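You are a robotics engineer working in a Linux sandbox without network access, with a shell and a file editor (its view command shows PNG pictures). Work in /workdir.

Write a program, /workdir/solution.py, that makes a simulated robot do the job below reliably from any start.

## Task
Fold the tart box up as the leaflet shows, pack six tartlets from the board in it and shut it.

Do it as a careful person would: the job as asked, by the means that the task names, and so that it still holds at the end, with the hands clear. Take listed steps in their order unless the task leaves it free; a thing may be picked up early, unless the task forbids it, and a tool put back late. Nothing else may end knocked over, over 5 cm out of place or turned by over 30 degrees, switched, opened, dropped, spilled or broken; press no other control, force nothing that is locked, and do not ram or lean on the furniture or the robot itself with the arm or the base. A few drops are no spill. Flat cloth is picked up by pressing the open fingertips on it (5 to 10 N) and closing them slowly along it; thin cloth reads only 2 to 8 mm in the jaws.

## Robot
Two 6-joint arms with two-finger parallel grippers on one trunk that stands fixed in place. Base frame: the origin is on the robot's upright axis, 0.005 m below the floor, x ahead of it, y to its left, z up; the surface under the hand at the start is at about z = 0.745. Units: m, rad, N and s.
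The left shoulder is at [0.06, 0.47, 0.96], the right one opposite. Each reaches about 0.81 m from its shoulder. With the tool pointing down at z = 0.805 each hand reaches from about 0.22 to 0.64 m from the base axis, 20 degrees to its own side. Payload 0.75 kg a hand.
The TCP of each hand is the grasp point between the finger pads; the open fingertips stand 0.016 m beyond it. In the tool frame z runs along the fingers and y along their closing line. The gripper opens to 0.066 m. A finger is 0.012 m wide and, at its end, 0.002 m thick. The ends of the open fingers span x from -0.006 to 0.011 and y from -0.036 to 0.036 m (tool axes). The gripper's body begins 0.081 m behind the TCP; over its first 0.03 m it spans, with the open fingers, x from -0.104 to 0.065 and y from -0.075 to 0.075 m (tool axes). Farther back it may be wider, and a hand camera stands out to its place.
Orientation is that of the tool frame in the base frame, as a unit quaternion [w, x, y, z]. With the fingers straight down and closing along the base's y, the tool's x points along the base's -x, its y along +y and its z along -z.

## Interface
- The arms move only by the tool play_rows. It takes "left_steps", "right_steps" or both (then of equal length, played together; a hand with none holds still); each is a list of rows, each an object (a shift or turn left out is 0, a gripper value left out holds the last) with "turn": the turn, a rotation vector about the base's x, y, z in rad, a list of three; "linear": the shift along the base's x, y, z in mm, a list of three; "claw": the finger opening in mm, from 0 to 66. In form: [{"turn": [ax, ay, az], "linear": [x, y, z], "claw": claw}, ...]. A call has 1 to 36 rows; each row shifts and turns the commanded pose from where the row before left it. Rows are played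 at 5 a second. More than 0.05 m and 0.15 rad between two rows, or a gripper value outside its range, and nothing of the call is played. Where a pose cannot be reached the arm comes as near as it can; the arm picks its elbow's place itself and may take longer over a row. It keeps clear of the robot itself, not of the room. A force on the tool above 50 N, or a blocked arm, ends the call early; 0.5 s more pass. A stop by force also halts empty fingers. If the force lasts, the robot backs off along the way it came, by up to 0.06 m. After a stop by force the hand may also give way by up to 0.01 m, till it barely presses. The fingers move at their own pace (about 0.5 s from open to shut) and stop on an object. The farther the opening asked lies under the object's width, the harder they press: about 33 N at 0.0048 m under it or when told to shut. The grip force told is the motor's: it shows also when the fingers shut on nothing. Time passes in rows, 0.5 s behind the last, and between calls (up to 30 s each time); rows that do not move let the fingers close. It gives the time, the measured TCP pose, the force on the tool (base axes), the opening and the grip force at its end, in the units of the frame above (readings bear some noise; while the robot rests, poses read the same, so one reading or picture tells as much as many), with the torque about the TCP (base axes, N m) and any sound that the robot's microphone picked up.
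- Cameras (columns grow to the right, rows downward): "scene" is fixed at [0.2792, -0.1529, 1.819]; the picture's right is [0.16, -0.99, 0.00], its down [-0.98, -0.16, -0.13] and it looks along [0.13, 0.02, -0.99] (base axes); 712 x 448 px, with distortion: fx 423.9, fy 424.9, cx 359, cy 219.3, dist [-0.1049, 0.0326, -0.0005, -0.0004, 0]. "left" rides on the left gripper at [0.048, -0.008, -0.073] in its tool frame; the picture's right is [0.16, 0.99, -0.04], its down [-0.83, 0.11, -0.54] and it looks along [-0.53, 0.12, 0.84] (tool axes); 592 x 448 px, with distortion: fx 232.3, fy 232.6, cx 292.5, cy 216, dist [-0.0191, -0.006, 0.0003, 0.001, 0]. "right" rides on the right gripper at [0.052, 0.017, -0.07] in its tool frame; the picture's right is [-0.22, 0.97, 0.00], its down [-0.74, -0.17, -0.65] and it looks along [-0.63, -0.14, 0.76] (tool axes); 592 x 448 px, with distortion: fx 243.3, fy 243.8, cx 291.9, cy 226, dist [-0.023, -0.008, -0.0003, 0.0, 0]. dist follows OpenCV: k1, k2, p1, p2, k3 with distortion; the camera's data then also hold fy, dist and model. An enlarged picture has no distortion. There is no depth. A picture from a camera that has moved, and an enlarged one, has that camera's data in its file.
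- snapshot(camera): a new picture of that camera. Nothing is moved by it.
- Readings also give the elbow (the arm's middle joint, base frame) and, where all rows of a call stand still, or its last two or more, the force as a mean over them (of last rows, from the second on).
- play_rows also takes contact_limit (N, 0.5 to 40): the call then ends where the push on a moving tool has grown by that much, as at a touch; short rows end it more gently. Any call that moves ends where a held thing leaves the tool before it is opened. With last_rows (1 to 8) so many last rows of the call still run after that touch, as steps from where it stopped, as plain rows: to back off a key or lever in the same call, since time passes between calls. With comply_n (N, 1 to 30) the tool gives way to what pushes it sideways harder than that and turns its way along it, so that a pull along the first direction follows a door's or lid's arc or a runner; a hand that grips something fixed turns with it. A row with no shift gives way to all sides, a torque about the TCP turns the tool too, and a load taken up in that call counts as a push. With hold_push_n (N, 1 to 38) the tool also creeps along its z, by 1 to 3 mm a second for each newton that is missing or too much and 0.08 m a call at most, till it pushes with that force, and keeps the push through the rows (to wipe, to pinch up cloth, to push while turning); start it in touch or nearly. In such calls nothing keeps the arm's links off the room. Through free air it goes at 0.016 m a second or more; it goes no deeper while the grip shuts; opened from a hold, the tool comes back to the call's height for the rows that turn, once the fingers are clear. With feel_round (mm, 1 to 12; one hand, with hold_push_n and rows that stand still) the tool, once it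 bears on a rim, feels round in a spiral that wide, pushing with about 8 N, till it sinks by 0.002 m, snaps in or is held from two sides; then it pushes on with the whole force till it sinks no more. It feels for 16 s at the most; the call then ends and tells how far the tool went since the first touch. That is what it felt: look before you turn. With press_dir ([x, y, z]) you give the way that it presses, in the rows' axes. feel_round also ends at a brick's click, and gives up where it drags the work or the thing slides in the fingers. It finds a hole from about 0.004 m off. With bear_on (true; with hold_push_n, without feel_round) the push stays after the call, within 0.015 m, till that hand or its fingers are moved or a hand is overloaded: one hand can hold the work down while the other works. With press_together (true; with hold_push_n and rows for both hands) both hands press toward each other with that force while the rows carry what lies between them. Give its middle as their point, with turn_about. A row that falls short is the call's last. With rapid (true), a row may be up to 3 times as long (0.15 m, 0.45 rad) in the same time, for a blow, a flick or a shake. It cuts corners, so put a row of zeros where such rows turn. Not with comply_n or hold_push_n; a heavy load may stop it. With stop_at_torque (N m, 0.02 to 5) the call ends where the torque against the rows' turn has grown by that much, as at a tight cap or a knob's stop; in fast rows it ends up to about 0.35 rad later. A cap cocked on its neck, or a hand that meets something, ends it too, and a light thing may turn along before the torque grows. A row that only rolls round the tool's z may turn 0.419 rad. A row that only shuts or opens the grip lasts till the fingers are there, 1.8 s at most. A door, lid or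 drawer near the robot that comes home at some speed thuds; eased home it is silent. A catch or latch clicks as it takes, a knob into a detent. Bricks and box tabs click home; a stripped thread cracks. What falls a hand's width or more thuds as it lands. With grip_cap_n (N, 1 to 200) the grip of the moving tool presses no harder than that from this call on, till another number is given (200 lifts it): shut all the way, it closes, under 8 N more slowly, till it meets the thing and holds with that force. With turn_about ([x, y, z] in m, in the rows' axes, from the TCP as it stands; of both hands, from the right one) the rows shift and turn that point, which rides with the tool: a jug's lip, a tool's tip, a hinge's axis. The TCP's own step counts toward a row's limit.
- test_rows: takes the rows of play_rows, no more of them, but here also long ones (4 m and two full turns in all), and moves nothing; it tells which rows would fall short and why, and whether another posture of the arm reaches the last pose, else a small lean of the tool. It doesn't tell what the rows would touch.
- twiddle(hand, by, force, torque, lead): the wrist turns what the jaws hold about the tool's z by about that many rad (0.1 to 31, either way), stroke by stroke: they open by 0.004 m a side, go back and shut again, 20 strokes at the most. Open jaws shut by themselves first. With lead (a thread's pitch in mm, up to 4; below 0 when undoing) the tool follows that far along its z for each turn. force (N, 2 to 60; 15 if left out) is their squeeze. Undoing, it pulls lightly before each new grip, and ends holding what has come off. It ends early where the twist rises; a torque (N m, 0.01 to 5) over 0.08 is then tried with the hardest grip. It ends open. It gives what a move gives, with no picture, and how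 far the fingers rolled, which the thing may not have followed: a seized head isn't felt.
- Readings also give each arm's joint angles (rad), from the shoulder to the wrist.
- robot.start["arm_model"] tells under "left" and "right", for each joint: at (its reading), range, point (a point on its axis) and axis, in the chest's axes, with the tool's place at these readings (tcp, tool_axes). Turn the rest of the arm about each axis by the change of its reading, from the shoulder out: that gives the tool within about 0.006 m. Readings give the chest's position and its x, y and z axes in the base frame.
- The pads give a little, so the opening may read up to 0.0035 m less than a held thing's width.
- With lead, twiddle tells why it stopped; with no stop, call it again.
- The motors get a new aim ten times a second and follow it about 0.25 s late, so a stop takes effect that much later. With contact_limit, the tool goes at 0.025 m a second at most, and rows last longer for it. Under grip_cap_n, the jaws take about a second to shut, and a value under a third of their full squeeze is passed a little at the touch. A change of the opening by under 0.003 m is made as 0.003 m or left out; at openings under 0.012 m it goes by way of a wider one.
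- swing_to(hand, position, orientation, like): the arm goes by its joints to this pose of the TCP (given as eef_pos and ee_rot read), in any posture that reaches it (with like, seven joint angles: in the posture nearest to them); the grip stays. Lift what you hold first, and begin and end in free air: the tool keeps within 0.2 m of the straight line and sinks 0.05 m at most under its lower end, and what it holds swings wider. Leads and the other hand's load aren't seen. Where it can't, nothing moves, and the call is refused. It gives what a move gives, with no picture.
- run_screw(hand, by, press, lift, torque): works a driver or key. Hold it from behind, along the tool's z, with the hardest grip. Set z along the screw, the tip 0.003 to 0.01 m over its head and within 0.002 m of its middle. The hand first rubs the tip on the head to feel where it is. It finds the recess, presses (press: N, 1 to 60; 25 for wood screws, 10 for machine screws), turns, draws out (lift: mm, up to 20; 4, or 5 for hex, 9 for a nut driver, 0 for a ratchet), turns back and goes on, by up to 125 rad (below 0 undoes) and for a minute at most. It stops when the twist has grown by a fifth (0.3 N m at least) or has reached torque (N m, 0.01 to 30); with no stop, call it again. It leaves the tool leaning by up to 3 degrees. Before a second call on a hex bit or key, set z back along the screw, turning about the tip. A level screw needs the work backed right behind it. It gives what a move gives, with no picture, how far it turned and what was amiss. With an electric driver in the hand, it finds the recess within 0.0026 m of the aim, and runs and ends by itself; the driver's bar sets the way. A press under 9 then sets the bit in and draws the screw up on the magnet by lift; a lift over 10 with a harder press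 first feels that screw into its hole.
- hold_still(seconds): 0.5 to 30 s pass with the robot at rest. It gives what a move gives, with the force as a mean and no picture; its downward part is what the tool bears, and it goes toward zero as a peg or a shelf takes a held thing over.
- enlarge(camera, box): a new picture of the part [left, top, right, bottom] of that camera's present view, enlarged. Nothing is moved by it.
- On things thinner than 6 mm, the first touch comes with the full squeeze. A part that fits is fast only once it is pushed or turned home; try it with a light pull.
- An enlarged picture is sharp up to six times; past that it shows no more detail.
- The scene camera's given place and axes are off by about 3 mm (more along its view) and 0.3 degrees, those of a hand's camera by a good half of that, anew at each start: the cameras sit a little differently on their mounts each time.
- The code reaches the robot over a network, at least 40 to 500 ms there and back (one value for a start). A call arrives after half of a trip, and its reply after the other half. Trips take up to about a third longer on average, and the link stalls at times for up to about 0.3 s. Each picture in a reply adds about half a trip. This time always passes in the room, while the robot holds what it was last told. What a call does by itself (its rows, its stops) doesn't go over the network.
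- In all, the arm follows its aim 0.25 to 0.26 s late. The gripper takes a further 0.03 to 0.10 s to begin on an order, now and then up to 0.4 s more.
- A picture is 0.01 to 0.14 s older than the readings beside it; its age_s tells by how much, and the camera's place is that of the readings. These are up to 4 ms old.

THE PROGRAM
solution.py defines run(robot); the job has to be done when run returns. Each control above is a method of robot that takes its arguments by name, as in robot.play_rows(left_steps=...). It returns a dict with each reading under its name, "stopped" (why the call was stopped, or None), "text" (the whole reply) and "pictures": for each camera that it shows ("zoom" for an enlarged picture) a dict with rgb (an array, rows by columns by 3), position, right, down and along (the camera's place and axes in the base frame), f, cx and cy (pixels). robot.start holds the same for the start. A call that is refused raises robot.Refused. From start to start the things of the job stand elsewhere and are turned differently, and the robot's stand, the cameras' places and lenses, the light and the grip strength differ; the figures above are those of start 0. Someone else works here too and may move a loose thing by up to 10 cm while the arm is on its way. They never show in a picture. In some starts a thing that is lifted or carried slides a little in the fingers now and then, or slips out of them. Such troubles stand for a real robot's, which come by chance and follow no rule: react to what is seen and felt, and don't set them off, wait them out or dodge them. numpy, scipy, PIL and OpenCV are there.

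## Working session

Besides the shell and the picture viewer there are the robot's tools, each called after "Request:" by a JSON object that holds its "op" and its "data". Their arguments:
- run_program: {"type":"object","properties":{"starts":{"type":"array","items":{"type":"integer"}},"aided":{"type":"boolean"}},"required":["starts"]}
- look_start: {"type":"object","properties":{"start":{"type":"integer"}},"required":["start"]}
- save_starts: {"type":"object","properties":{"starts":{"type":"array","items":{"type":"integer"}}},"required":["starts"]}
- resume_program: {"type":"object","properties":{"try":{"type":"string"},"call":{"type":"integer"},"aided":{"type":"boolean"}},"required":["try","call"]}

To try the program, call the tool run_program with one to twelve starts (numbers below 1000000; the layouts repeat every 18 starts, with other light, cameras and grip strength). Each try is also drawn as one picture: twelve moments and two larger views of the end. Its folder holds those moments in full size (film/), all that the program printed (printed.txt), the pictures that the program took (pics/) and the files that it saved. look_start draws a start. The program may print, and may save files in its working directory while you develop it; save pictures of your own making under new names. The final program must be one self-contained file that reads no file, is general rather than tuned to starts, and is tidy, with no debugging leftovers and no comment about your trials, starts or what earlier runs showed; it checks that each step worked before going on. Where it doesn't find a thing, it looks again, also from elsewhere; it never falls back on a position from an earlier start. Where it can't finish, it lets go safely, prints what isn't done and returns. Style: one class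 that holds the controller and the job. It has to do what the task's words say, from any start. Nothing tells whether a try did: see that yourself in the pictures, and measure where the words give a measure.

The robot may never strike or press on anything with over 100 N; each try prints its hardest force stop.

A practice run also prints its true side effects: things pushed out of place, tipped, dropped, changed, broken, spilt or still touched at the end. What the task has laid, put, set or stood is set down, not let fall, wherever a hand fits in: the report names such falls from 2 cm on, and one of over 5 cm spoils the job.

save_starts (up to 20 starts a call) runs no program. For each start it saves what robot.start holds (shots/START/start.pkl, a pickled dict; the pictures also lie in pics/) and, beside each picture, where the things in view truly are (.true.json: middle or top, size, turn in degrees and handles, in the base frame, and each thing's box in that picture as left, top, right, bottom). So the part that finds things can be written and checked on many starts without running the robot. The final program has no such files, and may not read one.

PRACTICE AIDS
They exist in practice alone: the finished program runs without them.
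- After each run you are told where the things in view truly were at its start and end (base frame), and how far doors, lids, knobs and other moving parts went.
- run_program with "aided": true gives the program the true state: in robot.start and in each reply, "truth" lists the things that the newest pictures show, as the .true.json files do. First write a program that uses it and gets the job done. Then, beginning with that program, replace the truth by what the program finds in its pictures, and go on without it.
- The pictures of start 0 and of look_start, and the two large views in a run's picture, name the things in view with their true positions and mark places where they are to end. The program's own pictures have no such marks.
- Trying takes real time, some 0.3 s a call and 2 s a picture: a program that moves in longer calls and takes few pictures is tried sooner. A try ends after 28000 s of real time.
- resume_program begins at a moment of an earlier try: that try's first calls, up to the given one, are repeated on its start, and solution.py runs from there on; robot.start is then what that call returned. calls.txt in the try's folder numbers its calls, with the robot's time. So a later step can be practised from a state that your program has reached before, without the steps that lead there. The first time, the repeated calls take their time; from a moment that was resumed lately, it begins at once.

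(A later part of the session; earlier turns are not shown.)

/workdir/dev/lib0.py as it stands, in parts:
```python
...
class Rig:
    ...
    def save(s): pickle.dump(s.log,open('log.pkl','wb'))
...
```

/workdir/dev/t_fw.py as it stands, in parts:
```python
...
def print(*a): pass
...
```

```bash
cd /workdir && ls runs/139_start235 runs/139_start235/film; cat src/a_head.py src/b_vis.py src/k_run.py
```

```text
runs/139_start235:
calls.txt
film
film.png
log.pkl
out.txt
pics
printed.txt
servo.pkl
solution.py
state_back.pkl
state_be.pkl
state_cal.pkl
state_ears.pkl
state_end.pkl
state_flat.pkl
state_front.pkl
state_packed.pkl
state_shut.pkl
state_sides.pkl

runs/139_start235/film:
00_0s.png
01_67s.png
02_128s.png
03_266s.png
04_397s.png
05_671s.png
06_828s.png
07_1137s.png
08_1407s.png
09_1820s.png
10_1932s.png
11_2091s.png
"""Fold the tart box, pack six tartlets in it and shut it."""
import re

import cv2
import numpy as np
from scipy.spatial.transform import Rotation


def vec(*values):
    return np.array(values, float)


def unit(v):
    v = np.asarray(v, float)
    return v / (np.linalg.norm(v, axis=-1, keepdims=True) + 1e-12)


def sin(degrees):
    return np.sin(np.radians(degrees))


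def cos(degrees):
    return np.cos(np.radians(degrees))


def bearing(v):
    return np.degrees(np.arctan2(v[1], v[0]))


def turn(rotation_vector):
    return cv2.Rodrigues(np.asarray(rotation_vector, float))[0]


def about(axis, degrees):
    return turn(np.radians(degrees) * np.asarray(axis, float))


def rotvec(matrix):
    return Rotation.from_matrix(matrix).as_rotvec()


def tool_axes(along, closing):
    """The tool's orientation from the way its fingers point and the line they close on."""
    z = unit(along)
    y = unit(closing - z * (closing @ z))
    return np.c_[np.cross(y, z), y, z]


X, Y, Z = np.eye(3)
HANDS = ("left", "right")

# The arms. All lengths in this program are in mm.
SHOULDER = {"left": vec(60, 470, 960), "right": vec(60, -470, 960)}
JOINT_SIGN = {"left": vec(-1, 1, 1, -1, 1, -1), "right": np.ones(6)}
UPPER_ARM, FOREARM, HAND, ELBOW_CRANK = 305.85, 300.0, 199.8, 0.196
JOINT_LOW = vec(-3.054, -1.815, 0.26, -3.054, 0.26, -3.054)      # elbow and wrist stay short of straight
JOINT_HIGH = vec(3.054, 1.22, 3.106, 3.054, 2.199, 3.054)
JOINT_GIVE = 0.05                                               # how far past these a joint may stray
JOINT_STICTION = vec(3.8, 12.5, 8.5, 3, 2.5, 5) / 1000          # rad
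JOINT_STIFFNESS = vec(90, 235, 220, 70, 130, 25) * 1000         # N mm / rad


def forward(hand, q):
    """The TCP's place and axes, and the Jacobian of its place and turn."""
    swivel = turn(Z * q[0])
    elbow = SHOULDER[hand] + swivel @ turn(Y * (q[1] + ELBOW_CRANK)) @ Z * UPPER_ARM
    forearm = swivel @ turn(Y * (q[1] + q[2])) @ turn(Z * q[3])
    wrist = elbow + forearm[:, 2] * FOREARM
    axes = forearm @ turn(Y * q[4]) @ turn(Z * q[5])
    tcp = wrist + axes[:, 2] * HAND
    spins = np.array([Z, swivel[:, 1], swivel[:, 1], forearm[:, 2], forearm[:, 1], axes[:, 2]])
    pivots = np.array([SHOULDER[hand], SHOULDER[hand], elbow, wrist, wrist, wrist])
    return tcp, axes, spins, pivots


def inverse(hand, tcp, axes):
    """The joint angles for a TCP pose, or None beyond the arm's length."""
    wrist = tcp - axes[:, 2] * HAND - SHOULDER[hand]
    c = (wrist @ wrist - UPPER_ARM ** 2 - FOREARM ** 2) / (2 * UPPER_ARM * FOREARM)
    if abs(c) > 1:
        return None
    bend = np.arccos(c)
    swivel = np.arctan2(wrist[1], wrist[0])
    lift = np.arctan2(np.hypot(*wrist[:2]), wrist[2]) - np.arctan2(FOREARM * np.sin(bend), UPPER_ARM + FOREARM * c)
    m = (turn(Z * swivel) @ turn(Y * (lift + bend))).T @ axes
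    return vec(swivel, lift - ELBOW_CRANK, bend + ELBOW_CRANK, np.arctan2(m[1, 2], m[0, 2]),
               np.arccos(np.clip(m[2, 2], -1, 1)), np.arctan2(m[2, 1], -m[2, 0]))


# The blank, laid flat: x runs across it, y from the front wall to the lid, and the origin is under the
# middle of the base. Each panel: its parent, the way out over its crease, the crease's distance, its corners.
CARD = 3.2


def strip(near_half, near, far_half, far):
    return [(-near_half, near), (near_half, near), (far_half, far), (-far_half, far)]


PANELS = {
    "base": (None, Y, 0, strip(96.5, -86.5, 96.5, 86.5)),
    "front wall": ("base", -Y, 86.5, strip(98.1, -86.5, 98.1, -133.5)),
    "wall top": ("front wall", -Y, 133.5, strip(93.8, -133.5, 93.5, -140.5)),
    "inner wall": ("wall top", -Y, 140.5, strip(93.5, -140.5, 90.8, -185.3)),
    "back wall": ("base", Y, 86.5, strip(96.6, 86.5, 96.6, 134.3)),
    "lid": ("back wall", Y, 134.3, strip(92.7, 134.3, 92.7, 297)),
    "lid flap": ("lid", Y, 297, strip(87.6, 297, 75.3, 336)),
}
SIDES = {-1: "left", 1: "right"}
for _sign, _side in SIDES.items():
    for _name, _parent, _out, _crease, _corners in (
            ("side", "base", X * _sign, 96.5, [(96.5, -83.5), (143.7, -83.5), (143.7, 83.5), (96.5, 83.5)]),
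            ("front ear", _side + " side", -Y, 83.3, [(100.3, -83.3), (100.3, -143), (131.4, -143), (141.7, -123.2), (141.7, -83.3)]),
            ("back ear", _side + " side", Y, 83.3, [(100.3, 83.3), (100.3, 138), (131.5, 138), (141.7, 117.8), (141.7, 83.3)]),
            ("tab", "inner wall", -Y, 185.3, [(35.5, -185.3), (38, -188.3), (68.5, -188.3), (71, -185.3)]),
            ("lid wing", "lid", X * _sign, 92.7, [(92.7, 138), (107, 146.7), (115, 155), (123.3, 167.5), (131.3, 183.5),
                                                 (131.3, 275), (92.7, 290.5)])):
        PANELS[_side + " " + _name] = (_parent, _out, _crease, [(x * _sign, y) for x, y in _corners])
LID_ANGLES, LID_SPRUNG = {"back wall": 3, "lid": 6, "lid flap": 8}, (53, 52, 55)
FRONT_ANGLES = {"front wall": 8, "wall top": 15, "inner wall": 15, "left side": 5, "right side": 5, "left front ear": 5, "right front ear": 5}
FRONT_SPRUNG = (46, 40, 10, 75, 75, 85, 85)
LID_HOLDS = [(sense, aside) for sense in (1, -1) for aside in (0, 10, 20, -10)]
SIDE_WALLS = ("left side", "right side")
FRONT_STEPS = SIDE_WALLS + ("left front ear", "right front ear", "front")
CREASES = [name for name in PANELS if name != "base" and not name.endswith("tab")]


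def rest_angle(folded):
    """What is left of a fold when the card has sprung back."""
    return 0.63 * (folded - 12)


def on_lid(above, span):
    """A fingertip's y and z on the lid, `span` from its crease, when it is `above` degrees from shut."""
    return vec(86.5, 49.4) + span * vec(-cos(above), sin(above)) + 2.6 * vec(sin(above), cos(above))


def on_lid_flap(above, folded, span=25):
    return on_lid(above, 162.7) - on_lid(above, 0) + on_lid(above - folded, span)


def panel_frames(angles):
    """For each panel, the turn and shift that take it from the flat blank to the box with these crease angles."""
    frames = {"base": (np.eye(3), np.zeros(3))}
    for name, (parent, out, crease, _) in list(PANELS.items())[1:]:
        axes, shift = frames[parent]
        if angles.get(name):
            fold, pivot = about(vec(out[1], -out[0], 0), angles[name]), out * crease + Z * CARD / 2
            axes, shift = axes @ fold, shift + axes @ (pivot - fold @ pivot)
        frames[name] = axes, shift
    return frames


def panel_edges(corners):
    """Start, end and outward normal of each edge of a convex panel, halfway through the card."""
    start = np.c_[corners, np.full(len(corners), CARD / 2)]
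    end = np.roll(start, -1, 0)
    out = unit(np.cross(end - start, Z))
    return start, end, out * np.sign(((start - start.mean(0)) * out).sum(1))[:, None]


def rim_points(spacing=4.0):
    """Points along all panels' edges: panel number, place and outward normal."""
    found = []
    for number, panel in enumerate(PANELS.values()):
        for a, b, out in zip(*panel_edges(panel[3])):
            count = int(np.linalg.norm(b - a) / spacing) - 1
            found += [(number, a + (b - a) * (k + 1) / (count + 1), out) for k in range(count)]
    return [np.array(column) for column in zip(*found)]


RIM_PANEL, RIM_POINT, RIM_OUT = rim_points()


def project(picture, points):
    """Pixels of points given in the camera's own axes."""
    depth = np.maximum(points[..., 2], 1)
    x, y = points[..., 0] / depth, points[..., 1] / depth
    k = picture.get("dist", np.zeros(5))
    r2 = np.minimum(x * x + y * y, 4)
    radial = 1 + r2 * (k[0] + r2 * (k[1] + r2 * k[4]))
    x, y = (x * radial + 2 * k[2] * x * y + k[3] * (r2 + 2 * x * x),
            y * radial + 2 * k[3] * x * y + k[2] * (r2 + 2 * y * y))
    return np.stack([picture["cx"] + picture["f"] * x, picture["cy"] + picture.get("fy", picture["f"]) * y], -1)


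def sample(image, pixels):
    pixels = pixels.astype(np.float32)
    return cv2.remap(image, pixels[..., 0], pixels[..., 1], cv2.INTER_LINEAR)


def greenness(colours):
    return np.log((colours[..., 1] + 8) / (colours[..., 0] + 8))


def yellowness(colours):
    return (colours[..., :2].min(-1) - colours[..., 2]) / (colours[..., :2].max(-1) + 20)


def place_points(frames, panel, points):
    axes, shifts = (np.array(column) for column in zip(*frames.values()))
    return np.einsum("nij,nj->ni", axes[panel], points) + shifts[panel]


def meets_box(frames, eye, rays):
    """Which of the rays from the eye (box frame) meet the box."""
    hit = np.zeros(len(rays), bool)
    for name, (axes, shift) in frames.items():
        start, _, out = panel_edges(PANELS[name][3])
        origin, ways = (eye - shift) @ axes, rays @ axes
        for level in (0, CARD / 2, CARD):
            at = origin + ways * ((level - origin[2]) / (ways[:, 2] + 1e-9))[:, None]
            hit |= (at @ out.T - (start * out).sum(1) < 0.2).all(1)
    return hit


def match_outline(picture, eye, axes, angles, reach):
    """Look, within `reach` pixels of the box's expected outline, for where card borders on table.

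    eye and axes are the camera's, in the box frame. Returns the outline's points (panel, flat place), the pixels and
    normals found for them, and how many points that should have shown were missed.
    """
    frames = panel_frames(angles)
    turned = np.array([frame[0] for frame in frames.values()])[RIM_PANEL]
    middle = place_points(frames, RIM_PANEL, RIM_POINT)
    out = np.einsum("nij,nj->ni", turned, RIM_OUT)
    across = unit(np.cross(middle - eye, np.cross(out, turned[:, :, 2])))
    across *= np.sign((across * out).sum(1))[:, None]
    flat = RIM_POINT + Z * CARD / 2 * np.sign((across * turned[:, :, 2]).sum(1))[:, None]
    rays = place_points(frames, RIM_PANEL, flat) - eye
    far = np.linalg.norm(rays, axis=1)[:, None]
    pixel = project(picture, rays @ axes)
    height, width = picture["rgb"].shape[:2]
    keep = (rays @ axes[:, 2] > 0.5 * far[:, 0]) & (pixel > 4).all(1) & (pixel < (width - 5, height - 5)).all(1)
    for step in (2, 5):
        keep[keep] = ~meets_box(frames, eye, (rays + across * far * step / picture["f"])[keep])
    if keep.sum() < 5:
        return None
    tangent = unit(project(picture, (rays + np.cross(out, turned[:, :, 2])) @ axes) - pixel)
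    normal = np.c_[tangent[:, 1], -tangent[:, 0]]
    normal *= np.sign(((project(picture, (rays + across) @ axes) - pixel) * normal).sum(1))[:, None]
    pixel, normal = pixel[keep], normal[keep]

    steps = np.arange(-reach - 4, reach + 4.1, 0.5)
    colours = sample(picture["smooth"], pixel[:, None] + normal[:, None] * steps[:, None])
    band = cv2.blur(colours, (5, 1))
    inner, outer = band[:, 2:-14], band[:, 14:-2]
    level = np.percentile(colours[..., 1], 90)
    rise = greenness(outer) - greenness(inner)
    valid = (rise > 0.07) & (inner[..., 1] > 0.42 * level) & (inner[..., 0] > 0.8 * outer[..., 0]) & (outer[..., 1] > 0.25 * level)
    if valid.any():
        valid &= greenness(inner) > np.median(greenness(inner)[valid]) - 0.13
    white = cv2.GaussianBlur(colours[..., 0] - 0.5 * colours[..., 1], (5, 1), 1)
    fall = (white[:, 6:-10] - white[:, 10:-6]) / (inner[..., 1] + 20)
    best = np.clip((fall * valid).argmax(1), 1, fall.shape[1] - 2)
    rows = np.arange(len(best))
    a, b, c = fall[rows, best - 1], fall[rows, best], fall[rows, best + 1]
    found = valid[rows, best] & (b >= np.maximum(a, c)) & (b > 0.02)
    offset = steps[best + 8] + 0.25 * (a - c) / np.minimum(a - 2 * b + c, -1e-9)
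    missed = ~found & (colours[:, len(steps) // 2 - 8:len(steps) // 2 + 9, 1].min(1) > 0.42 * level)
    return dict(panel=RIM_PANEL[keep][found], flat=flat[keep][found], normal=normal[found],
                pixel=(pixel + normal * offset[:, None])[found], missed=missed.sum())


def outline_errors(picture, eye, axes, angles, match):
    points = place_points(panel_frames(angles), match["panel"], match["flat"])
    return ((project(picture, (points - eye) @ axes) - match["pixel"]) * match["normal"]).sum(1)


def fit_outline(pictures, model, start, spread, reaches, prior=None):
    """Adjust parameters till the box's outline fits the pictures.

    model(parameters, picture) gives the camera's place and axes in the box frame, and the crease angles. `spread` is
    how far each parameter may be from `prior`. Returns the parameters, and how many outline points fit and don't.
    """
    x = np.array(start, float)
    prior = x.copy() if prior is None else prior
    for reach in reaches:
        matches = [(picture, match_outline(picture, *model(x, picture), reach)) for picture in pictures]
        matches = [(picture, match) for picture, match in matches if match]

        def errors(p):
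            return np.concatenate([[]] + [outline_errors(picture, *model(p, picture), match) for picture, match in matches])

        error = errors(x)
        slope = np.array([(errors(x + step * 1e-3) - error) * 1e3 for step in np.diag(spread)]).T
        for scale in (reach, reach / 2, reach / 3, reach / 4):
            weight = 1 / (1 + (error / scale) ** 2) ** 2 / max(1, reach / 4) ** 2
            normal_matrix = slope.T @ (slope * weight[:, None]) + np.eye(len(x))
            change = -np.linalg.solve(normal_matrix, slope.T @ (weight * error) + (x - prior) / spread)
            x, error = x + change * spread, error + slope @ change
    close = abs(errors(x)) < 1.5
    return x, close.sum(), (~close).sum() + sum(match["missed"] for _, match in matches)

    # ---- The job

    def survey(self):
        self.park(*HANDS)
        self.find_blank()
        self.map_table(self.picture("scene"))
        for hand, views in (("left", 8), ("right", 6)):
            self.calibrate(hand, views)
            self.park(hand)
        self.look()
        self.see_tartlets()

    def attempt(self, what, step):
        """Do a step of the job; after a trouble, let go and begin it again."""
        for _ in range(3):
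            self.vigour = dict.fromkeys(HANDS, 1.0)
            try:
                step()
                return True
            except (Trouble, self.robot.Refused) as trouble:
                print(f"Trouble {what}: {trouble}")
                self.let_go()
        return False

    def steps(self):
        return (("finding the box", self.survey), ("folding the sides", self.fold_sides), ("folding the front ears", self.fold_front_ears),
                ("folding the front wall", self.fold_front_wall), ("folding the back and the lid's flaps", self.fold_back),
                ("packing the tartlets", self.pack), ("shutting the lid", self.shut_lid))

    def run(self):
        self.wake(*HANDS)
        steps = self.steps()
        for number, (what, step) in enumerate(steps):
            if not self.attempt(what, step):
                print("Not done:", ", ".join(what for what, _ in steps[number:]))
                return
        print("The box is folded, packed and shut.")
```

```bash
cd /workdir && cat src/c_ctl.py
```

```text
class Trouble(Exception):
    """A step did not go as it should."""


def gravity_sag(hand, q):
    """How far each joint gives under the arm's weight."""
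    _, axes, spins, pivots = forward(hand, q)
    links = (unit(pivots[2] - pivots[1]), unit(pivots[3] - pivots[2]), axes[:, 2])
    gives = (vec(0, 13, 0, 0, 0, 0), vec(0, 9, 10, 0, 0, 0), vec(0, 3, 3, 6, 6, 0))
    return (sum(spins @ np.cross(link, -Z) * give for link, give in zip(links, gives)) + vec(0, 0, 3, 0, 2, 0)) / 1000


def waypoint(at, axes, claw, finger=0, gap=None, push=(0, 0, 0), speed=20.0):
    """A fingertip (finger -1 or 1, 0 for midway) at a place, pushing with a force, reached at `speed` mm a row."""
    tip = vec(3, finger * ((claw if gap is None else gap) / 2 + 1), 16)
    return dict(tcp=at - axes @ tip, axes=axes, tip=tip, claw=float(claw), push=np.asarray(push, float), speed=speed)


def backed(point, by, claw):
    return dict(point, tcp=point["tcp"] - point["axes"][:, 2] * by, claw=claw, push=np.zeros(3), speed=20.0)


def shifted(point, by, **changes):
    return dict(point, tcp=point["tcp"] + by, **changes)


def taking(point, opening):
    """The way in to pinch something at a waypoint."""
    return [backed(point, 50, opening), backed(point, 0, opening)] + [backed(point, 0, 0)] * 4


def leaving(point):
    """The way to ease a pinch and draw back."""
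    return [backed(point, 0, claw) for claw in (0, 8, 14, 24, 24)] + [backed(point, 45, 24)]


def pinching(way, opening):
    return taking(way[0], opening) + way + leaving(way[-1])


BOARD, TARTLET_HEIGHT, TARTLET_RADIUS, FILLING_RADIUS = 12.0, 22.0, 25.0, 19.8
FILLING_FIT = 0.63      # a round shape that fits worse is no tartlet
TARTLET_GRIP = 44.0     # the opening at which the fingers hold a tartlet without denting it
CARRY_HEIGHT = 64.0     # of a tartlet's foot, which just clears the walls
SEATS = np.array([(x, y, CARD) for x in (0, 56, -56) for y in (33, -31)])
PLINTH_EDGE, PLINTH_TOP = 181.0, 875.0
BEYOND_REACH = 1000.0
HARDEST_PUSH = 41.0     # N, as the motors feel it
HAND_HULL = np.array([(x, y, z) for x, half, z in ((3, 36, 16), (-18, 22, -38), (24, 22, -38), (-25, 70, -75), (25, 70, -75), (-25, 70, -115),
                                                   (25, 70, -115), (-115, 25, -100), (-115, 25, -145), (50, 25, -70), (-30, 35, -200), (30, 35, -200))
                      for y in (-half, half)], float)
HAND_BALLS = np.array([(3, 0, 0, 20), (0, -25, -45, 35), (0, 25, -45, 35), (0, -55, -95, 32), (0, 0, -95, 35), (0, 55, -95, 32),
                       (-85, 0, -122, 36), (-78, 0, -95, 29), (57, 0, -78, 25), (0, 0, -150, 48), (0, 0, -200, 48)], float)
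PARKING_SWIVELS = {"left": (47, -85), "right": (-25, -55, 85)}
WORK_AREA = np.array([(230, -380), (680, 560)], float)
LANE = (300.0, 410.0)
ARM_ERRORS = vec(*[2.5] * 6, 8, 8, 8, 1.5, 1.5, 1.5, 0.2, 0.2, 0.2)
CELL = 4.0
GRID = np.dstack(np.meshgrid(np.arange(60, 900, CELL), np.arange(-600, 1000, CELL), indexing="ij"))


def on_grid(image, places):
    cells = np.clip(np.round((places[..., :2] - GRID[0, 0]) / CELL).astype(int), 0, np.array(image.shape[:2]) - 1)
    return image[cells[..., 0], cells[..., 1]]


def depth_in(mask):
    return CELL * cv2.distanceTransform(mask.astype(np.uint8), cv2.DIST_L2, 5)


def on_boxes(boxes, x, y):
    """Where a point of the box lies on the table, for each of several places of the box."""
    c, s = cos(boxes[:, 2]), sin(boxes[:, 2])
    return boxes[:, :2] + np.c_[x * c - y * s, x * s + y * c]


def finger_room(point, posts):
    """How far the fingers are from upright posts (x, y, top, radius)."""
    skin = np.array([(3 + (5.5 + 0.39 * up) * across, side * (point["claw"] / 2 + 2 + 0.36 * up), 16 - up)
                     for up in (0, 7, 14, 26, 38, 50) for across in (-1, 0, 1) for side in (-1, 1)])
    away = (point["tcp"] + skin @ point["axes"].T)[:, None] - posts[:, :3]
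    return np.maximum(np.linalg.norm(away[..., :2], axis=2) - posts[:, 3], away[..., 2]).min()


def hand_balls(way):
    return np.array([point["tcp"] + HAND_BALLS[:, :3] @ point["axes"].T for point in way])


def room_between(left, right):
    return (np.linalg.norm(left[:, None, :, None] - right[None, :, None], axis=-1) - HAND_BALLS[:, 3:] - HAND_BALLS[:, 3]).min()


def crowding(lefts, rights):
    """For each pair of the hands' ways, a cost that grows as they come near each other."""
    rights = list(map(hand_balls, rights))
    room = [[room_between(left, right) for right in rights] for left in map(hand_balls, lefts)]
    return np.interp(room, (-100, 0, 25, 70), (3000, 110, 22, 0))


class TartBoxJob:
    def __init__(self, robot):
        self.robot = robot
        self.reading = robot.start
        self.errors = {hand: np.zeros(15) for hand in HANDS}    # joint zeros, base shift, camera shift and turn
        self.commanded = {hand: self.read_pose(hand) for hand in HANDS}
        self.wanted = {hand: self.pose(hand) for hand in HANDS}
        self.claw = {hand: None for hand in HANDS}
        self.push = {hand: np.zeros(3) for hand in HANDS}
        self.lead = {hand: np.outer((1, -1), JOINT_STICTION) for hand in HANDS}    # of the command, going up and down
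        self.heading = {hand: np.zeros(6) for hand in HANDS}
        self.vigour = dict.fromkeys(HANDS, 1.0)                 # the share of a wanted push that is given
        self.clicks = 0
        self.table = 745.0
        self.overview = self.picture("scene", robot.start)
        self.parking = {hand: self.parking_place(hand) for hand in HANDS}
        self.box = np.zeros(3)                                  # x, y, yaw
        self.angles = dict.fromkeys(CREASES, 0.0)
        self.heights = np.zeros(GRID.shape[:2])                 # of what else stands on the table
        self.support = self.board = np.zeros(GRID.shape[:2], np.uint8)
        self.filled = np.zeros(len(SEATS), bool)

    # ---- Arms

    def call(self, control, **arguments):
        reply = getattr(self.robot, control)(**arguments)
        if "left_eef_pos" in reply:
            self.reading = reply
            self.clicks += "".join(re.findall("heard.*", reply["text"])).count("click")
        return reply

    def read_pose(self, hand):
        w, x, y, z = self.reading[hand + "_ee_rot"]
        return np.array(self.reading[hand + "_eef_pos"]) * 1000, Rotation.from_quat([x, y, z, w]).as_matrix()

    def motors(self, hand):
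        coarse = np.delete(self.reading[hand + "_joint angles"], 2) * JOINT_SIGN[hand]
        fine = inverse(hand, *self.read_pose(hand))
        return fine if fine is not None and abs(fine - coarse).max() < 0.02 else coarse

    def pose(self, hand, motors=None, errors=None):
        """Where the TCP truly is."""
        errors = self.errors[hand] if errors is None else errors
        tcp, axes = forward(hand, (self.motors(hand) if motors is None else motors) + np.radians(errors[:6]))[:2]
        return tcp + errors[6:9], axes

    def lag(self, hand):
        """How far the hand is short of where it is wanted, in the box's axes."""
        return (self.wanted[hand][0] - self.pose(hand)[0]) @ self.box_frame()[1]

    def gap(self, hand):
        return float(np.clip(self.reading[hand + "_finger_gap"] * 1000, 0, 66))

    def tip_height(self, hand, finger=0):
        tcp, axes = self.pose(hand)
        return (tcp + axes @ vec(3, finger * (self.gap(hand) / 2 + 1), 16))[2] - self.table

    def joints(self, hand, tcp, axes, margin=0.0):
        """The motor angles that truly give this pose, or None where the arm can't take it."""
        q = inverse(hand, tcp - self.errors[hand][6:9], axes)
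        if q is None:
            return None
        q = q - np.radians(self.errors[hand][:6])
        return q if (q > JOINT_LOW + margin).all() and (q < JOINT_HIGH - margin).all() else None

    def shortfall(self, hand, point, margin=0.0):
        """How much too near the plinth or the things on the table the hand comes at a waypoint."""
        q = self.joints(hand, point["tcp"], point["axes"], margin)
        if q is None:
            return BEYOND_REACH
        tcp, axes = self.command(hand, q, point["push"])
        hulls = np.r_[point["tcp"] + HAND_HULL @ point["axes"].T, tcp + HAND_HULL @ axes.T]
        plinth = np.minimum(PLINTH_EDGE + 40 * margin - hulls[:, 0], PLINTH_TOP - hulls[:, 2])
        return max(plinth.max(), (5 + 60 * margin - self.headroom(point)) / 3, 0.0)

    def headroom(self, point):
        """How far the hand, but for its fingertips, is above the things on the table."""
        hull = point["tcp"] + HAND_HULL[2:] @ point["axes"].T
        return (hull[:, 2] - self.table - on_grid(self.heights, hull)).min()

    def can_reach(self, hand, point, margin=0.15):
        return not self.shortfall(hand, point, margin)

    def effort(self, hand, way):
        """How awkward a way is: out of reach, near the arm's limits, much leaning, or much turning of the wrist."""
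        shortfall = max(self.shortfall(hand, point) for point in way)
        if shortfall == BEYOND_REACH:
            return 20 * BEYOND_REACH
        swings = abs(np.diff([self.motors(hand)] + [self.joints(hand, point["tcp"], point["axes"]) for point in way], axis=0))
        if (swings[1:] > 1.5).any():
            return 10 * BEYOND_REACH
        tight = (not all(self.can_reach(hand, point) for point in way)) + np.interp(min(map(self.headroom, way)), (5, 14), (2, 0))
        lean = sum(np.hypot(*point["axes"][:2, 2]) for point in (way[0], way[-1]))
        return 100 * bool(shortfall) + 20 * (shortfall + tight + lean) + 3 * swings[0].max()

    def best_ways(self, then_left=(), **choices):
        """Of several ways for one hand or both: those of least effort that keep the hands apart."""
        ways = [choices.get(hand) or [[dict(tcp=self.wanted[hand][0], axes=self.wanted[hand][1], push=self.push[hand])]] for hand in HANDS]
        cost = np.add.outer(*([self.effort(hand, way) for way in own] for hand, own in zip(HANDS, ways)))
        best = np.unravel_index((cost + crowding(*ways) + (crowding([then_left], ways[1]) if then_left else 0)).argmin(), cost.shape)
        room = [round(room_between(hand_balls(w), hand_balls(ways[1][best[1]]))) for w in (ways[0][best[0]], then_left) if w]  # DEV
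        if cost[best] > 100 or min(room) < 10: print("plan", round(cost[best]), *room)  # DEV
        if cost[best] >= 10 * BEYOND_REACH:
            raise Trouble("the box is out of reach")
        chosen = [own[k] for hand, own, k in zip(HANDS, ways, best) if hand in choices]
        return chosen if len(chosen) > 1 else chosen[0]

    def command(self, hand, q, push):
        """The pose to command so that the joints come to q, allowing for their sag, their friction and the push wanted."""
        lead = (self.lead[hand] * (1 + np.outer((1, -1), self.heading[hand]))).mean(0)
        if push.any():
            tcp, _, spins, pivots = forward(hand, q)
            levers, force = np.cross(spins, tcp - pivots), np.linalg.norm(push)
            friction = np.linalg.solve(np.c_[levers, spins], lead * JOINT_STIFFNESS)[:3] @ push / force
            lead = lead + levers @ push * np.clip((HARDEST_PUSH - friction) / force, 0.5, 1) * self.vigour[hand] / JOINT_STIFFNESS
        return forward(hand, np.clip(q - gravity_sag(hand, q) + lead, JOINT_LOW + 0.01, JOINT_HIGH - 0.03))[:2]

    def play(self, commands, options):
        """Play as many of the commands (for each hand: place, axes, opening) as one call takes. Returns the rest, and why it stopped."""
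        rows, done = {hand + "_steps": [] for hand in commands[0]}, []
        for number, command in enumerate(commands):
            steps = {hand: (tcp - self.commanded[hand][0], rotvec(axes @ self.commanded[hand][1].T)) for hand, (tcp, axes, _) in command.items()}
            count = int(max(max(np.linalg.norm(shift) / 49, np.linalg.norm(spin) / 0.148) for shift, spin in steps.values())) + 1
            if len(done) + count > 36:
                break
            for hand, (tcp, axes, claw) in command.items():
                row = {"linear": list(steps[hand][0] / count), "turn": list(steps[hand][1] / count)}
                rows[hand + "_steps"] += [row if claw in (None, self.claw[hand]) else dict(row, claw=claw)] + [row] * (count - 1)
                self.commanded[hand], self.claw[hand] = (tcp, axes), claw
            done += [number] * count
        reply = self.call("play_rows", **rows, **options)
        if reply["stopped"] or "out of reach" in reply["text"]:
            self.wake(*commands[0])
        if not reply["stopped"]:
            return commands[done[-1] + 1:], None
        row = re.search(r"stopped in row (\d+)", reply["text"])
        return commands[done[:int(row[1]) if row else None][-1]:], reply["stopped"]

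    def path(self, hand, way):
        """Joint angles, opening and push, row by row. A waypoint with no speed is reached by the joints' own way."""
        (tcp, axes), push = self.wanted[hand], self.push[hand]
        q = self.joints(hand, tcp, axes, -JOINT_GIVE)
        steps = [(self.motors(hand) if q is None else q, self.claw[hand], push)]
        for point in way:
            begin, q0 = tcp + axes @ point["tip"], steps[-1][0]
            shift, spin = point["tcp"] + point["axes"] @ point["tip"] - begin, rotvec(point["axes"] @ axes.T)
            q1 = self.joints(hand, point["tcp"], point["axes"], -JOINT_GIVE)
            if q1 is None:
                raise Trouble(f"the {hand} arm can't reach there")
            if point["speed"]:
                count = int(max(np.linalg.norm(shift) / point["speed"], np.linalg.norm(spin) / 0.1)) + 1
            else:
                count = int(max(np.linalg.norm(shift) / 40, np.linalg.norm(spin) / 0.13, abs(q1 - q0).max() / 0.18)) + 1
            eased = point is way[-1] and np.linalg.norm(shift) > 8 * count
            for part in np.r_[1:count, [count - 0.4, count - 0.1] if eased else [], count] / count:
                now = turn(spin * part) @ axes
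                q = self.joints(hand, begin + shift * part - now @ point["tip"], now, -JOINT_GIVE) if point["speed"] else q0 + (q1 - q0) * part
                if q is None or abs(q - steps[-1][0]).max() > 1:
                    raise Trouble(f"the {hand} arm can't follow that way")
                steps.append((q, point["claw"], push + (point["push"] - push) * part))
            tcp, axes, push = point["tcp"], point["axes"], point["push"]
        return steps

    def move(self, left=(), right=(), carrying=False, **options):
        """Take one hand or both through waypoints."""
        ways = {hand: list(way) for hand, way in zip(HANDS, (left, right)) if len(way)}
        paths = {hand: self.path(hand, way) for hand, way in ways.items()}
        tracks = {hand: [] for hand in ways}
        for hand, path in paths.items():
            if path[-1][1] != path[-2][1]:
                path.append(path[-1])
            # The fingers answer a row sooner than the arm does, so they are told a row later.
            for (q_before, claw, _), (q, _, push) in zip(path, path[1:]):
                self.heading[hand] = np.clip(self.heading[hand] + (q - q_before) / 0.002, -1, 1)
                tracks[hand].append((*self.command(hand, q, push), claw))
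            last = ways[hand][-1]
            self.wanted[hand], self.push[hand] = (last["tcp"], last["axes"]), last["push"]
        commands = [{hand: track[min(k, len(track) - 1)] for hand, track in tracks.items()} for k in range(max(map(len, tracks.values()), default=0))]
        stops = 0
        while commands:
            commands, why = self.play(commands, options)
            stops += bool(why)
            # Card that parts from a finger while it is being folded stops a call too; the fold then goes on.
            if why and (carrying or stops > 4 or "left the tool" not in why):
                for hand in ways:
                    self.wanted[hand], self.push[hand] = self.pose(hand), np.zeros(3)
                    self.vigour[hand] *= 0.85 if "force" in why else 1
                raise Trouble(why)
        for hand in ways:
            felt = np.linalg.norm(self.reading[hand + "_contact_force"])
            self.vigour[hand] = max(self.vigour[hand] * min((HARDEST_PUSH - 5) / (felt + 0.1), 1), 0.7)

    def settle(self, hand, way, within=1.5, **options):
        """Move through free air, then nudge the joints that friction has left off their aim."""
        for _ in range(4):
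            self.move(**{hand: way}, **options)
            off = self.joints(hand, *self.wanted[hand], -JOINT_GIVE) - self.motors(hand)
            heading, usual = self.heading[hand], np.outer((1, -1), JOINT_STICTION)
            learnt = np.array([heading == 1, heading == -1]) * off * np.where(off * heading > 0, 0.7, 0.4)
            self.lead[hand] = np.clip(self.lead[hand] + learnt, usual - 0.012, usual + 0.012)
            if np.linalg.norm(self.pose(hand)[0] - self.wanted[hand][0]) < within:
                return
            self.heading[hand], way = np.where(abs(off) > 0.001, np.sign(off), 0), way[-1:]

    def here(self, hand):
        tcp, axes = self.wanted[hand]
        return waypoint(tcp + axes @ vec(3, 0, 16), axes, self.gap(hand) if self.claw[hand] is None else self.claw[hand])

    def aloft(self, hand, point):
        """The waypoint raised clear of the box and the plinth, and drawn towards the shoulder as far as the arm needs it."""
        top = self.table + max(place_points(panel_frames(self.angles), RIM_PANEL, RIM_POINT)[:, 2].max(), 50)
        hull = point["tcp"] + HAND_HULL @ point["axes"].T
        tcp = point["tcp"] + Z * max((np.maximum(top, PLINTH_TOP * (hull[:, 0] < PLINTH_EDGE + 10)) + 35 - hull[:, 2]).max(), 0)
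        for back in range(0, 100, 8):
            nearer = tcp + unit((SHOULDER[hand] - tcp + HAND * point["axes"][:, 2]) * (1, 1, 0)) * back
            q = self.joints(hand, nearer, point["axes"])
            if q is not None and q[2] > JOINT_LOW[2] + 0.1:
                return dict(point, tcp=nearer, push=np.zeros(3), speed=0)
        return dict(point, speed=0)

    def route(self, hand, point):
        """The way to a waypoint over everything that lies on the table."""
        ends = [self.aloft(hand, self.here(hand)), self.aloft(hand, point)]
        first, last = (self.joints(hand, end["tcp"], end["axes"]) for end in ends)
        if first is None or last is None:
            return [ends[1], dict(point, speed=0)]
        middle = np.linspace(first, last, int(abs(last - first).max() / 0.7) + 2)
        # The arm swivels in that half of the way in which it is drawn in.
        middle[:, 0] = np.interp(np.linspace(0, 2, len(middle)) - (last[2] > first[2]), (0, 1), (first[0], last[0]))
        middle = [self.pose(hand, q) for q in middle[1:-1]]
        return [ends[0], *(self.aloft(hand, dict(ends[1], tcp=tcp, axes=axes)) for tcp, axes in middle), ends[1], dict(point, speed=0)]

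    def travel(self, hand, point):
        self.move(**{hand: self.route(hand, point) + [point]})

    def approach(self, hand, way, within=2.5):
        """Come to rest at the second waypoint of a way, by way of the first."""
        self.lead[hand] = np.outer((1, -1), JOINT_STICTION)
        self.settle(hand, self.route(hand, way[0]) + [dict(way[1], speed=20)], within, grip_cap_n=200)

    def follow(self, hand, way, within=2.5):
        self.approach(hand, way, within)
        self.move(**{hand: way[2:]})

    def parking_place(self, hand):
        """Where the arm waits without hiding the work from the scene camera."""
        def out_of_view(point):
            tcp, _, _, pivots = forward(hand, self.joints(hand, point["tcp"], point["axes"]))
            arm, eye = np.r_[np.linspace(pivots[2], pivots[3], 4), np.linspace(pivots[3], tcp, 4)], self.camera(self.overview)[0]
            shadow, nearness = self.shadow(arm)[:, :2], (eye[2] - arm[:, 2]) / (eye[2] - self.table)
            return min((np.maximum(WORK_AREA[0] - shadow, shadow - WORK_AREA[1]).max(1) * nearness).min(), 70)

        swivels = [about(Z, degrees) for degrees in PARKING_SWIVELS[hand]]
        return max((waypoint(SHOULDER[hand] + swivel @ vec(250, 0, 20), swivel @ tool_axes(-Z, Y), 66) for swivel in swivels), key=out_of_view)

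    def park(self, *hands):
        self.move(**{hand: self.route(hand, self.parking[hand]) for hand in hands if not self.is_parked(hand)})

    def is_parked(self, hand):
        return np.linalg.norm(self.wanted[hand][0] - self.parking[hand]["tcp"]) < 1

    def hover(self, hand, place, closings, height):
        """Hold the open hand over a place, for its camera to see it."""
        ahead = unit((place - SHOULDER[hand]) * (1, 1, 0))
        alongs = [ahead * sin(lean) - Z * cos(lean) for lean in range(0, 51, 10)]
        self.travel(hand, min((waypoint(place - along * height, tool_axes(along, closing), 66, speed=0) for along in alongs for closing in closings),
                              key=lambda point: self.effort(hand, [point])))

    def let_go(self):
        """Stop pushing, open each hand, draw it back the way it points, and park it."""
        def staying(hand):
            self.wanted[hand] = self.pose(hand)
            return self.here(hand)

        for hand in HANDS:
            for _ in range(3):
                ways = {other: [staying(other)] for other in HANDS if self.push[other].any()}
                way = [backed(staying(hand), by, min(self.gap(hand) + wider, 66))
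                       for by, wider in ((0, 6), (0, 12), (0, 24), (0, 24), (20, 24), (45, 24))]
                ways[hand] = [point for point in way if self.shortfall(hand, point) < BEYOND_REACH]
                try:
                    self.move(**ways)
                    self.park(hand)
                    break
                except Trouble as trouble:
                    print(f"The {hand} hand is held up: {trouble}")

    def wake(self, *loose):
        """Give both arms known commanded poses, which a stop resets. The loose hands stay where they are; others keep their aim."""
        def swing(hand):
            tcp, axes = self.commanded[hand]
            x, y, z, w = Rotation.from_matrix(axes).as_quat()
            try:
                return not self.call("swing_to", hand=hand, position=list(tcp / 1000), orientation=[w, x, y, z],
                                     like=list(self.reading[hand + "_joint angles"]))["stopped"]
            except self.robot.Refused:
                print("REFUSED", hand)  # DEV
                self.commanded[hand] = self.read_pose(hand)
                return True

        for hand in loose:
            self.heading[hand], self.claw[hand] = np.zeros(6), None
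            self.commanded[hand] = self.command(hand, self.motors(hand), np.zeros(3))
        for _ in range(3):
            if all(map(swing, HANDS)):
                return
```

```bash
cd /workdir && cat src/f_flap.py src/e_plan.py
```

```text
    # ---- Folding a flap with one hand: one finger holds the card down inside the crease, the other works the flap

    def rolled(self, flap, roll):
        """The way the fingers point and close when the hand is rolled over a crease."""
        out = flap["out"]
        along = (out * sin(roll) - Z * cos(roll)) * cos(flap["skew"]) + np.cross(out, Z) * sin(flap["skew"])
        return along, flap["sense"] * (out * cos(roll) + Z * sin(roll))

    def straddle(self, flap, inside, height, roll, gap, claw=None, press=0.0, pull=0.0, **more):
        """The holding fingertip `inside` the crease, with the hand rolled so that the other finger rises."""
        return self.at(flap["crease"] - flap["out"] * inside + Z * height, *self.rolled(flap, roll), gap if claw is None else claw,
                       finger=-flap["sense"], gap=gap, push=-press * Z - pull * flap["out"], **more)

    def flaps(self, name):
        """The places along a flap's crease, and the turns of the hand, at which it can be worked."""
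        _, out, crease, corners = PANELS[name]
        corners, lengthwise = np.c_[corners, np.zeros(len(corners))], abs(np.cross(out, Z))
        edge = corners[corners @ out > (corners @ out).max() - 1] @ lengthwise
        return [dict(name=name, out=out, length=(corners @ out).max() - crease, sense=sense, skew=skew, aside=abs(aside),
                     crease=out * crease + lengthwise * (edge.mean() + aside * np.ptp(edge)))
                for aside in (0, 0.27, -0.27) for sense in (1, -1) for skew in (0, 12, -12, 24, -24)]

    def flap(self, name):
        """The handiest way for the left hand to straddle a flap's crease."""
        def effort(flap):
            way = [self.straddle(flap, 63.5 - flap["length"] + roll / 4, CARD, roll, 66 - roll, press=30, pull=4) for roll in range(0, 43, 7)]
            return min(self.effort("left", way), self.effort("left", way[:-1]) + 100) + 30 * flap["aside"]

        return min((dict(flap, effort=effort(flap)) for flap in self.flaps(name)), key=lambda flap: flap["effort"])

    def hold_down(self, flap, inside, roll, press):
        self.approach("left", [self.straddle(flap, inside, height, roll, 66) for height in (75, 10)])
        self.move([self.straddle(flap, inside, CARD, roll, 66, press=press * k / 3, pull=k, speed=5) for k in range(4)])
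        self.errors["left"][8] -= 0.6 * np.clip(self.tip_height("left", -flap["sense"]) - CARD, -4, 4)

    def easing(self, flap, inside, roll, press):
        """The way to let a flap spring back slowly."""
        return [self.straddle(flap, inside, CARD, roll, gap, press=press) for gap in np.r_[np.arange(self.gap("left") + 4, 64, 6), 66]]

    def lift_off(self, flap, inside, roll):
        self.move([self.straddle(flap, inside, CARD, roll, 66, press=12), self.straddle(flap, inside, 8, roll, 66),
                   self.straddle(flap, inside, 12, 0, 66), self.straddle(flap, min(inside, 25), 60, 0, 66)])

    def prying(self, flap, inside, most):
        """Roll, gap and flap angle, step by step, as a hand that pinches the flap's edge rolls about its holding finger."""
        length, first, steps = flap["length"], self.angles[flap["name"]], []
        depth = max(length * sin(first) - 0.7, 0)
        for angle in np.arange(first, 115, 3):
            edge = vec(inside + length * cos(angle), length * sin(angle) - 2.7)
            gap = np.sqrt(max(edge @ edge - depth ** 2, 1))
            roll = bearing(edge) - bearing((gap, depth))
            if roll < most and (roll < 15 or self.can_reach("left", self.straddle(flap, inside, CARD, roll, gap), 0.02)):
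                steps.append((roll, gap - 1, angle))
        return steps

    def lift_edge(self, flap, squeeze):
        """Lift a flat flap by the friction on its cut edge. Pressing hard and pulling inwards keeps the holding finger from slipping."""
        def pinch(step, press=38, pull=8):
            return self.straddle(flap, inside, CARD, *step[:2], 48, press, pull)

        inside = 63.5 - flap["length"]
        steps = self.prying(flap, inside, 29)
        self.hold_down(flap, inside, steps[0][0], 14)
        self.move([pinch(steps[0], 14, 1)] * 8, grip_cap_n=6)
        vigour = 1.0
        for number, part in enumerate([steps[1:2]] * 3 + [steps[1:2] * 3] + [[step] for step in steps[3:7]] + [steps[7:]]):
            self.vigour["left"] = vigour
            self.move([pinch(step) for step in part], grip_cap_n=squeeze if number > 2 else 6)
            vigour = min(vigour + (HARDEST_PUSH + 1 - np.linalg.norm(self.reading["left_contact_force"])) / 50, 2.2)
        self.vigour["left"] = 1.0
        if self.reading["left_grip_force"] > 4:
            self.angles[flap["name"]] = rest_angle(steps[-1][2])
        self.move(self.easing(flap, inside, steps[-1][0], 26))
        self.lift_off(flap, inside, steps[-1][0])

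    def pry(self, flap, enough, press=30):
        """Pinch a flap that is off the table and roll it higher; then again, with a deeper hold each time."""
        name = flap["name"]
        inside = 63.5 - flap["length"] * cos(self.angles[name]) - 2 * sin(self.angles[name])
        self.hold_down(flap, inside, -2, press)
        for _ in range(4):
            (_, gap, _), *steps = self.prying(flap, inside, 41)
            self.move([self.straddle(flap, inside, CARD, -2, gap, gap - 12, press, 6)] * 6, grip_cap_n=12)
            self.move([self.straddle(flap, inside, CARD, roll, gap, max(gap - 12, 0), press + 6, 8) for roll, gap, _ in steps])
            roll, gap, angle = steps[-1]
            held = self.reading["left_grip_force"] > 4
            self.move(self.easing(flap, inside, roll, press) + [self.straddle(flap, inside, CARD, 0, 66, press=press)] * held)
            if not held:
                break
            self.angles[name], roll = rest_angle(angle - 4), 0
            if self.angles[name] > enough + 3:
                break
        self.lift_off(flap, inside, roll)

    def bend(self, flap, end, press=28):
        """Close the fingers on a flap that is off the table, roll the hand on over it, and let it come back slowly."""
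        length, angle = flap["length"], self.angles[flap["name"]]
        inside = min(60 - length * cos(angle), 45)
        end = end if inside > length + 3 else min(end, 140)     # or the flap's edge would meet the holding finger
        steps = [(0, 66, angle)]
        for a in np.arange(angle, end, 0.5):
            face = np.linspace(0, length, 100)[:, None] * vec(cos(a), sin(a)) + vec(inside + 1.6 * sin(a), -2 - 1.6 * cos(a))
            if a < 138:
                roll = np.clip((a - 65) * 0.75, 0, 42)
                touched = np.argmax(face @ vec(cos(roll), sin(roll)) * (face @ vec(-sin(roll), cos(roll)) >= 0))
            else:
                roll = bearing(face[touched])
            gap = min(face[touched] @ vec(cos(roll), sin(roll)) - 1, steps[-1][1])
            if steps[-1][1] - gap >= 3 or abs(roll - steps[-1][0]) > 4 or a >= end - 0.5:
                steps.append((roll, gap, a))
        steps = [step for step in steps if not step[0] or self.can_reach("left", self.straddle(flap, inside, CARD, *step[:2]), 0.02)]
        end = steps[-1][2]
        self.hold_down(flap, inside, 0, press)
        self.move([self.straddle(flap, inside, CARD, roll, gap, None, press, np.interp(a, (30, 120, 150), (2, 5, 0))) for roll, gap, a in steps],
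                  grip_cap_n=200)
        rest = self.angles[flap["name"]] = rest_angle(end)
        back = [step for step in steps[::-1] if step[2] > rest - 15]
        self.move([self.straddle(flap, inside, CARD, roll, gap, None, press) for roll, gap, _ in back])
        self.move(self.easing(flap, inside, back[-1][0], press))
        self.lift_off(flap, inside, back[-1][0])

    def on_wall(self, flap, angle, up, box=None, **more):
        """The fingertips shut on a standing flap, `up` from its crease."""
        out, roll = flap["out"], np.clip(angle - 90, 0, 50)
        return self.at(flap["crease"] + Z * CARD / 2 + (out * cos(angle) + Z * sin(angle)) * up, *self.rolled(flap, roll), 0, box, **more)

    def crease(self, name, end=152, press=24):
        """Take a standing side by its top and press it over."""
        angle, rest = self.angles[name], rest_angle(end - 16)
        angles = np.r_[np.arange(angle, end, 5), end, np.arange(end, rest, -4)]
        self.follow("left", self.best_ways(left=[
            pinching([self.on_wall(flap, a, 35, push=-Z * np.interp(a, (85, 100, 145), (0, 5, press))) for a in angles], 44)
            for flap in self.flaps(name) if not flap["aside"]]))
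        self.angles[name] = rest

    def carry(self, *steps):
        """Slide the box by one of its sides to where the next steps are best done."""
        def sliding(flap):
            angle = self.angles[flap["name"]]
            return pinching([self.on_wall(flap, a, 26, box) for a, box in ((angle, self.box), *((90, box) for box in boxes), (angle, goal))], 48)

        handles = [name for name in SIDE_WALLS if self.angles[name] > 40]
        for _ in range(2):
            goal = self.work_place(*steps)
            if goal is self.box or not handles:
                return
            print("goal", steps[0], goal, self.clearance(goal[None]))  # DEV
            boxes = self.slide_way(goal)
            self.follow("left", self.best_ways(left=[sliding(flap) for name in handles for flap in self.flaps(name)]))
            self.box = goal
            self.park("left")
            self.look()

    def raise_flap(self, name, enough):
        for squeeze in (17, 21, 14, 19, 11, 24, 16, 20):
            flap = self.flap(name)
            below = self.straddle(flap, 16, 0, 0, 66)
            self.hover("left", below["tcp"], [below["axes"][:, 1]], 150)
            self.angles[name] = self.edge_angle(self.look({name: 15}, ["left"])[1], name, 0.013) or np.clip(self.angles[name], 0, enough)
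            if self.angles[name] > enough:
                return
            if self.angles[name] > 11:
                self.pry(flap, enough)
            else:
                self.lift_edge(flap, squeeze)
        raise Trouble(f"the {name} won't come up")

    # ---- Where on the table the box is worked on

    def map_table(self, picture):
        """Note the table's top, the board, and what else stands about."""
        def cleaned(mask):
            mask = cv2.morphologyEx(mask.astype(np.uint8), cv2.MORPH_OPEN, np.ones((3, 3)))
            return cv2.morphologyEx(mask, cv2.MORPH_CLOSE, np.ones((9, 9)))

        def filled(cells):
            return cv2.fillConvexPoly(np.zeros(GRID.shape[:2], np.uint8), cv2.convexHull(np.round(cells).astype(np.int32)), 1)

        def largest(mask):
            outlines = cv2.findContours(cleaned(mask), cv2.RETR_EXTERNAL, cv2.CHAIN_APPROX_SIMPLE)[0]
            if not outlines:
                raise Trouble("the table or the board is not to be seen")
            return filled(max(outlines, key=cv2.contourArea))

        view, (table, white) = self.top_view(picture), self.table_and_card(picture)
        own = filled((np.r_[self.box_outline(), self.shadow(self.box_outline())][:, :2] - GRID[0, 0])[:, ::-1] / CELL)
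        card = np.percentile(view[own > 0], 75, axis=0)
        brown = view[..., 0] / card[0] > 1.33 * view[..., 2] / card[2] + 0.02
        self.support = largest(table | own)
        self.board = largest(np.where(own, self.board, self.support & brown & ~table & ~white))
        tall = cleaned(white & self.support & (1 - cv2.dilate(own | self.board, np.ones((5, 5)))))
        self.heights = np.minimum(tall * 6 + 1.9 * depth_in(tall), 270) + self.board * BOARD

    def room(self, places):
        """How far some places are from the things on the table."""
        return on_grid(depth_in(self.heights == 0) - depth_in(self.heights > 0), places)

    def clearance(self, boxes):
        """How far the box, as it is now, would be from other things at each of these places."""
        outline = place_points(panel_frames(self.angles), RIM_PANEL, RIM_POINT)[:, :2].astype(np.float32)
        corners = cv2.convexHull(outline)[:, 0]
        points = [a + (b - a) * part for a, b in zip(corners, np.roll(corners, 1, 0)) for part in np.arange(0, 1, 25 / np.linalg.norm(b - a))]
        points += [(0, y) for y in range(-80, 260, 40)]
        return np.min([self.room(on_boxes(boxes, *point)) for point in points], 0)

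    def work_place(self, step, *later):
        """The best place for the box for a step of the job, and if may be for later ones; where it lies, if that will do."""
        boxes = np.stack(np.meshgrid(np.arange(300, 460, 4), np.arange(-60, 400, 4), np.arange(-20, 21, 2.5)), -1).reshape(-1, 3)
        boxes = np.r_[[self.box], boxes]

        def beyond(hand, reach, x, y):
            return np.linalg.norm(on_boxes(boxes, x, y) - SHOULDER[hand][:2] - self.errors[hand][6:8], axis=1) - reach

        def too_near(x, *ys):
            return 2 * (PLINTH_EDGE + self.errors["left"][6] + 25 - np.max([on_boxes(boxes, x, y)[:, 0] for y in ys], 0))

        def too_low(x, y, height):
            return (on_grid(self.heights, on_boxes(boxes, x, y)) - height) / 2

        def off_table(x, y):
            return 50 - 50 * on_grid(self.support, on_boxes(boxes, x, y))

        shortfalls = {
            "left side": [too_near(-189, -45, 45), beyond("left", 550, 100, 0)],
            "right side": [too_near(-125, 0), beyond("left", 550, 110, 0), too_low(185, 0, 90)],
            "left front ear": [too_near(-184, -126), beyond("left", 560, -60, -126), 0.5 * beyond("right", 690, 50, -170)],
            "right front ear": [beyond("left", 552, 100, -126), 5 * beyond("left", 565, 100, -126), too_low(195, -100, 90)],
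            "front": [too_near(-170, 45), 12 - self.room(on_boxes(boxes, -68, -215)), 0.5 * beyond("right", 700, -68, -66),
                      2 * beyond("right", 745, -68, -66), beyond("left", 560, 96, 0), too_low(170, 0, 100)],
            "back": [too_near(-184, 121), 0.5 * beyond("right", 670, -96, -46), beyond("left", 550, 100, 0), too_low(192, 100, 105)],
            "right lid wing": [too_near(-90, 290), beyond("left", 530, 130, 230)],
            "left lid wing": [too_near(-174, 205, 250), beyond("left", 530, 130, 230), off_table(-85, 260)],
            "packing": [too_near(-172, -110), too_near(-90, 336), 0.1 * beyond("right", 570, 56, 32), beyond("left", 560, -96, 45), beyond("left", 620, 0, -16)],
        }
        general = [2 * (16 - self.clearance(boxes)), off_table(-85, -80), off_table(-85, 80)]
        cost = (np.maximum(shortfalls[step] + general, 0) ** 2).sum(0) + 0.3 * (boxes[:, 2] ** 2 + np.linalg.norm(boxes - self.box, axis=1))
        if cost[0] < cost.min() + 100:
            return self.box
        cost += sum(0.1 * (np.maximum(shortfalls[name], 0) ** 2).sum(0) for name in later) + 1000 * (cost > cost.min() + 50)
        return boxes[cost.argmin()]

    def slide_way(self, goal):
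        """The places through which the box gets to the goal with the most room to spare."""
        count = int(max(np.linalg.norm((goal - self.box)[:2]) / 12, abs(goal - self.box)[2] / 2.5)) + 2
        bows = [vec(x, y, 0) for x in range(-60, 61, 20) for y in range(-60, 61, 20)]
        ways = np.linspace(self.box, goal, count) + np.array([np.outer(sin(np.linspace(0, 180, count)), bow) for bow in bows])
        squeeze = np.maximum(20 - self.clearance(ways.reshape(-1, 3)), 0).reshape(len(bows), -1)
        return ways[((squeeze ** 2).mean(1) + 0.3 * np.linalg.norm(bows, axis=1)).argmin()]
```

```bash
cd /workdir && python3 -c "
from PIL import Image
import glob
fs=sorted(glob.glob('runs/139_*/film.png'))
im=Image.open(fs[0]);print(im.size)
ims=[]
for d in sorted(glob.glob('runs/139_*')):
    f=sorted(glob.glob(d+'/film/*.png'))[-1]
    ims.append(Image.open(f).convert('RGB'))
print(ims[0].size)
w,h=480,int(480*ims[0].size[1]/ims[0].size[0])
S=Image.new('RGB',(w*4,h*3))
for k,i in enumerate(ims): S.paste(i.resize((w,h)),(k%4*w,k//4*h))
S.save('/tmp/m.png')
"; tail -30 runs/139_start235/printed.txt | cut -c1-300
```

```text
(1280, 1000)
(640, 400)
```

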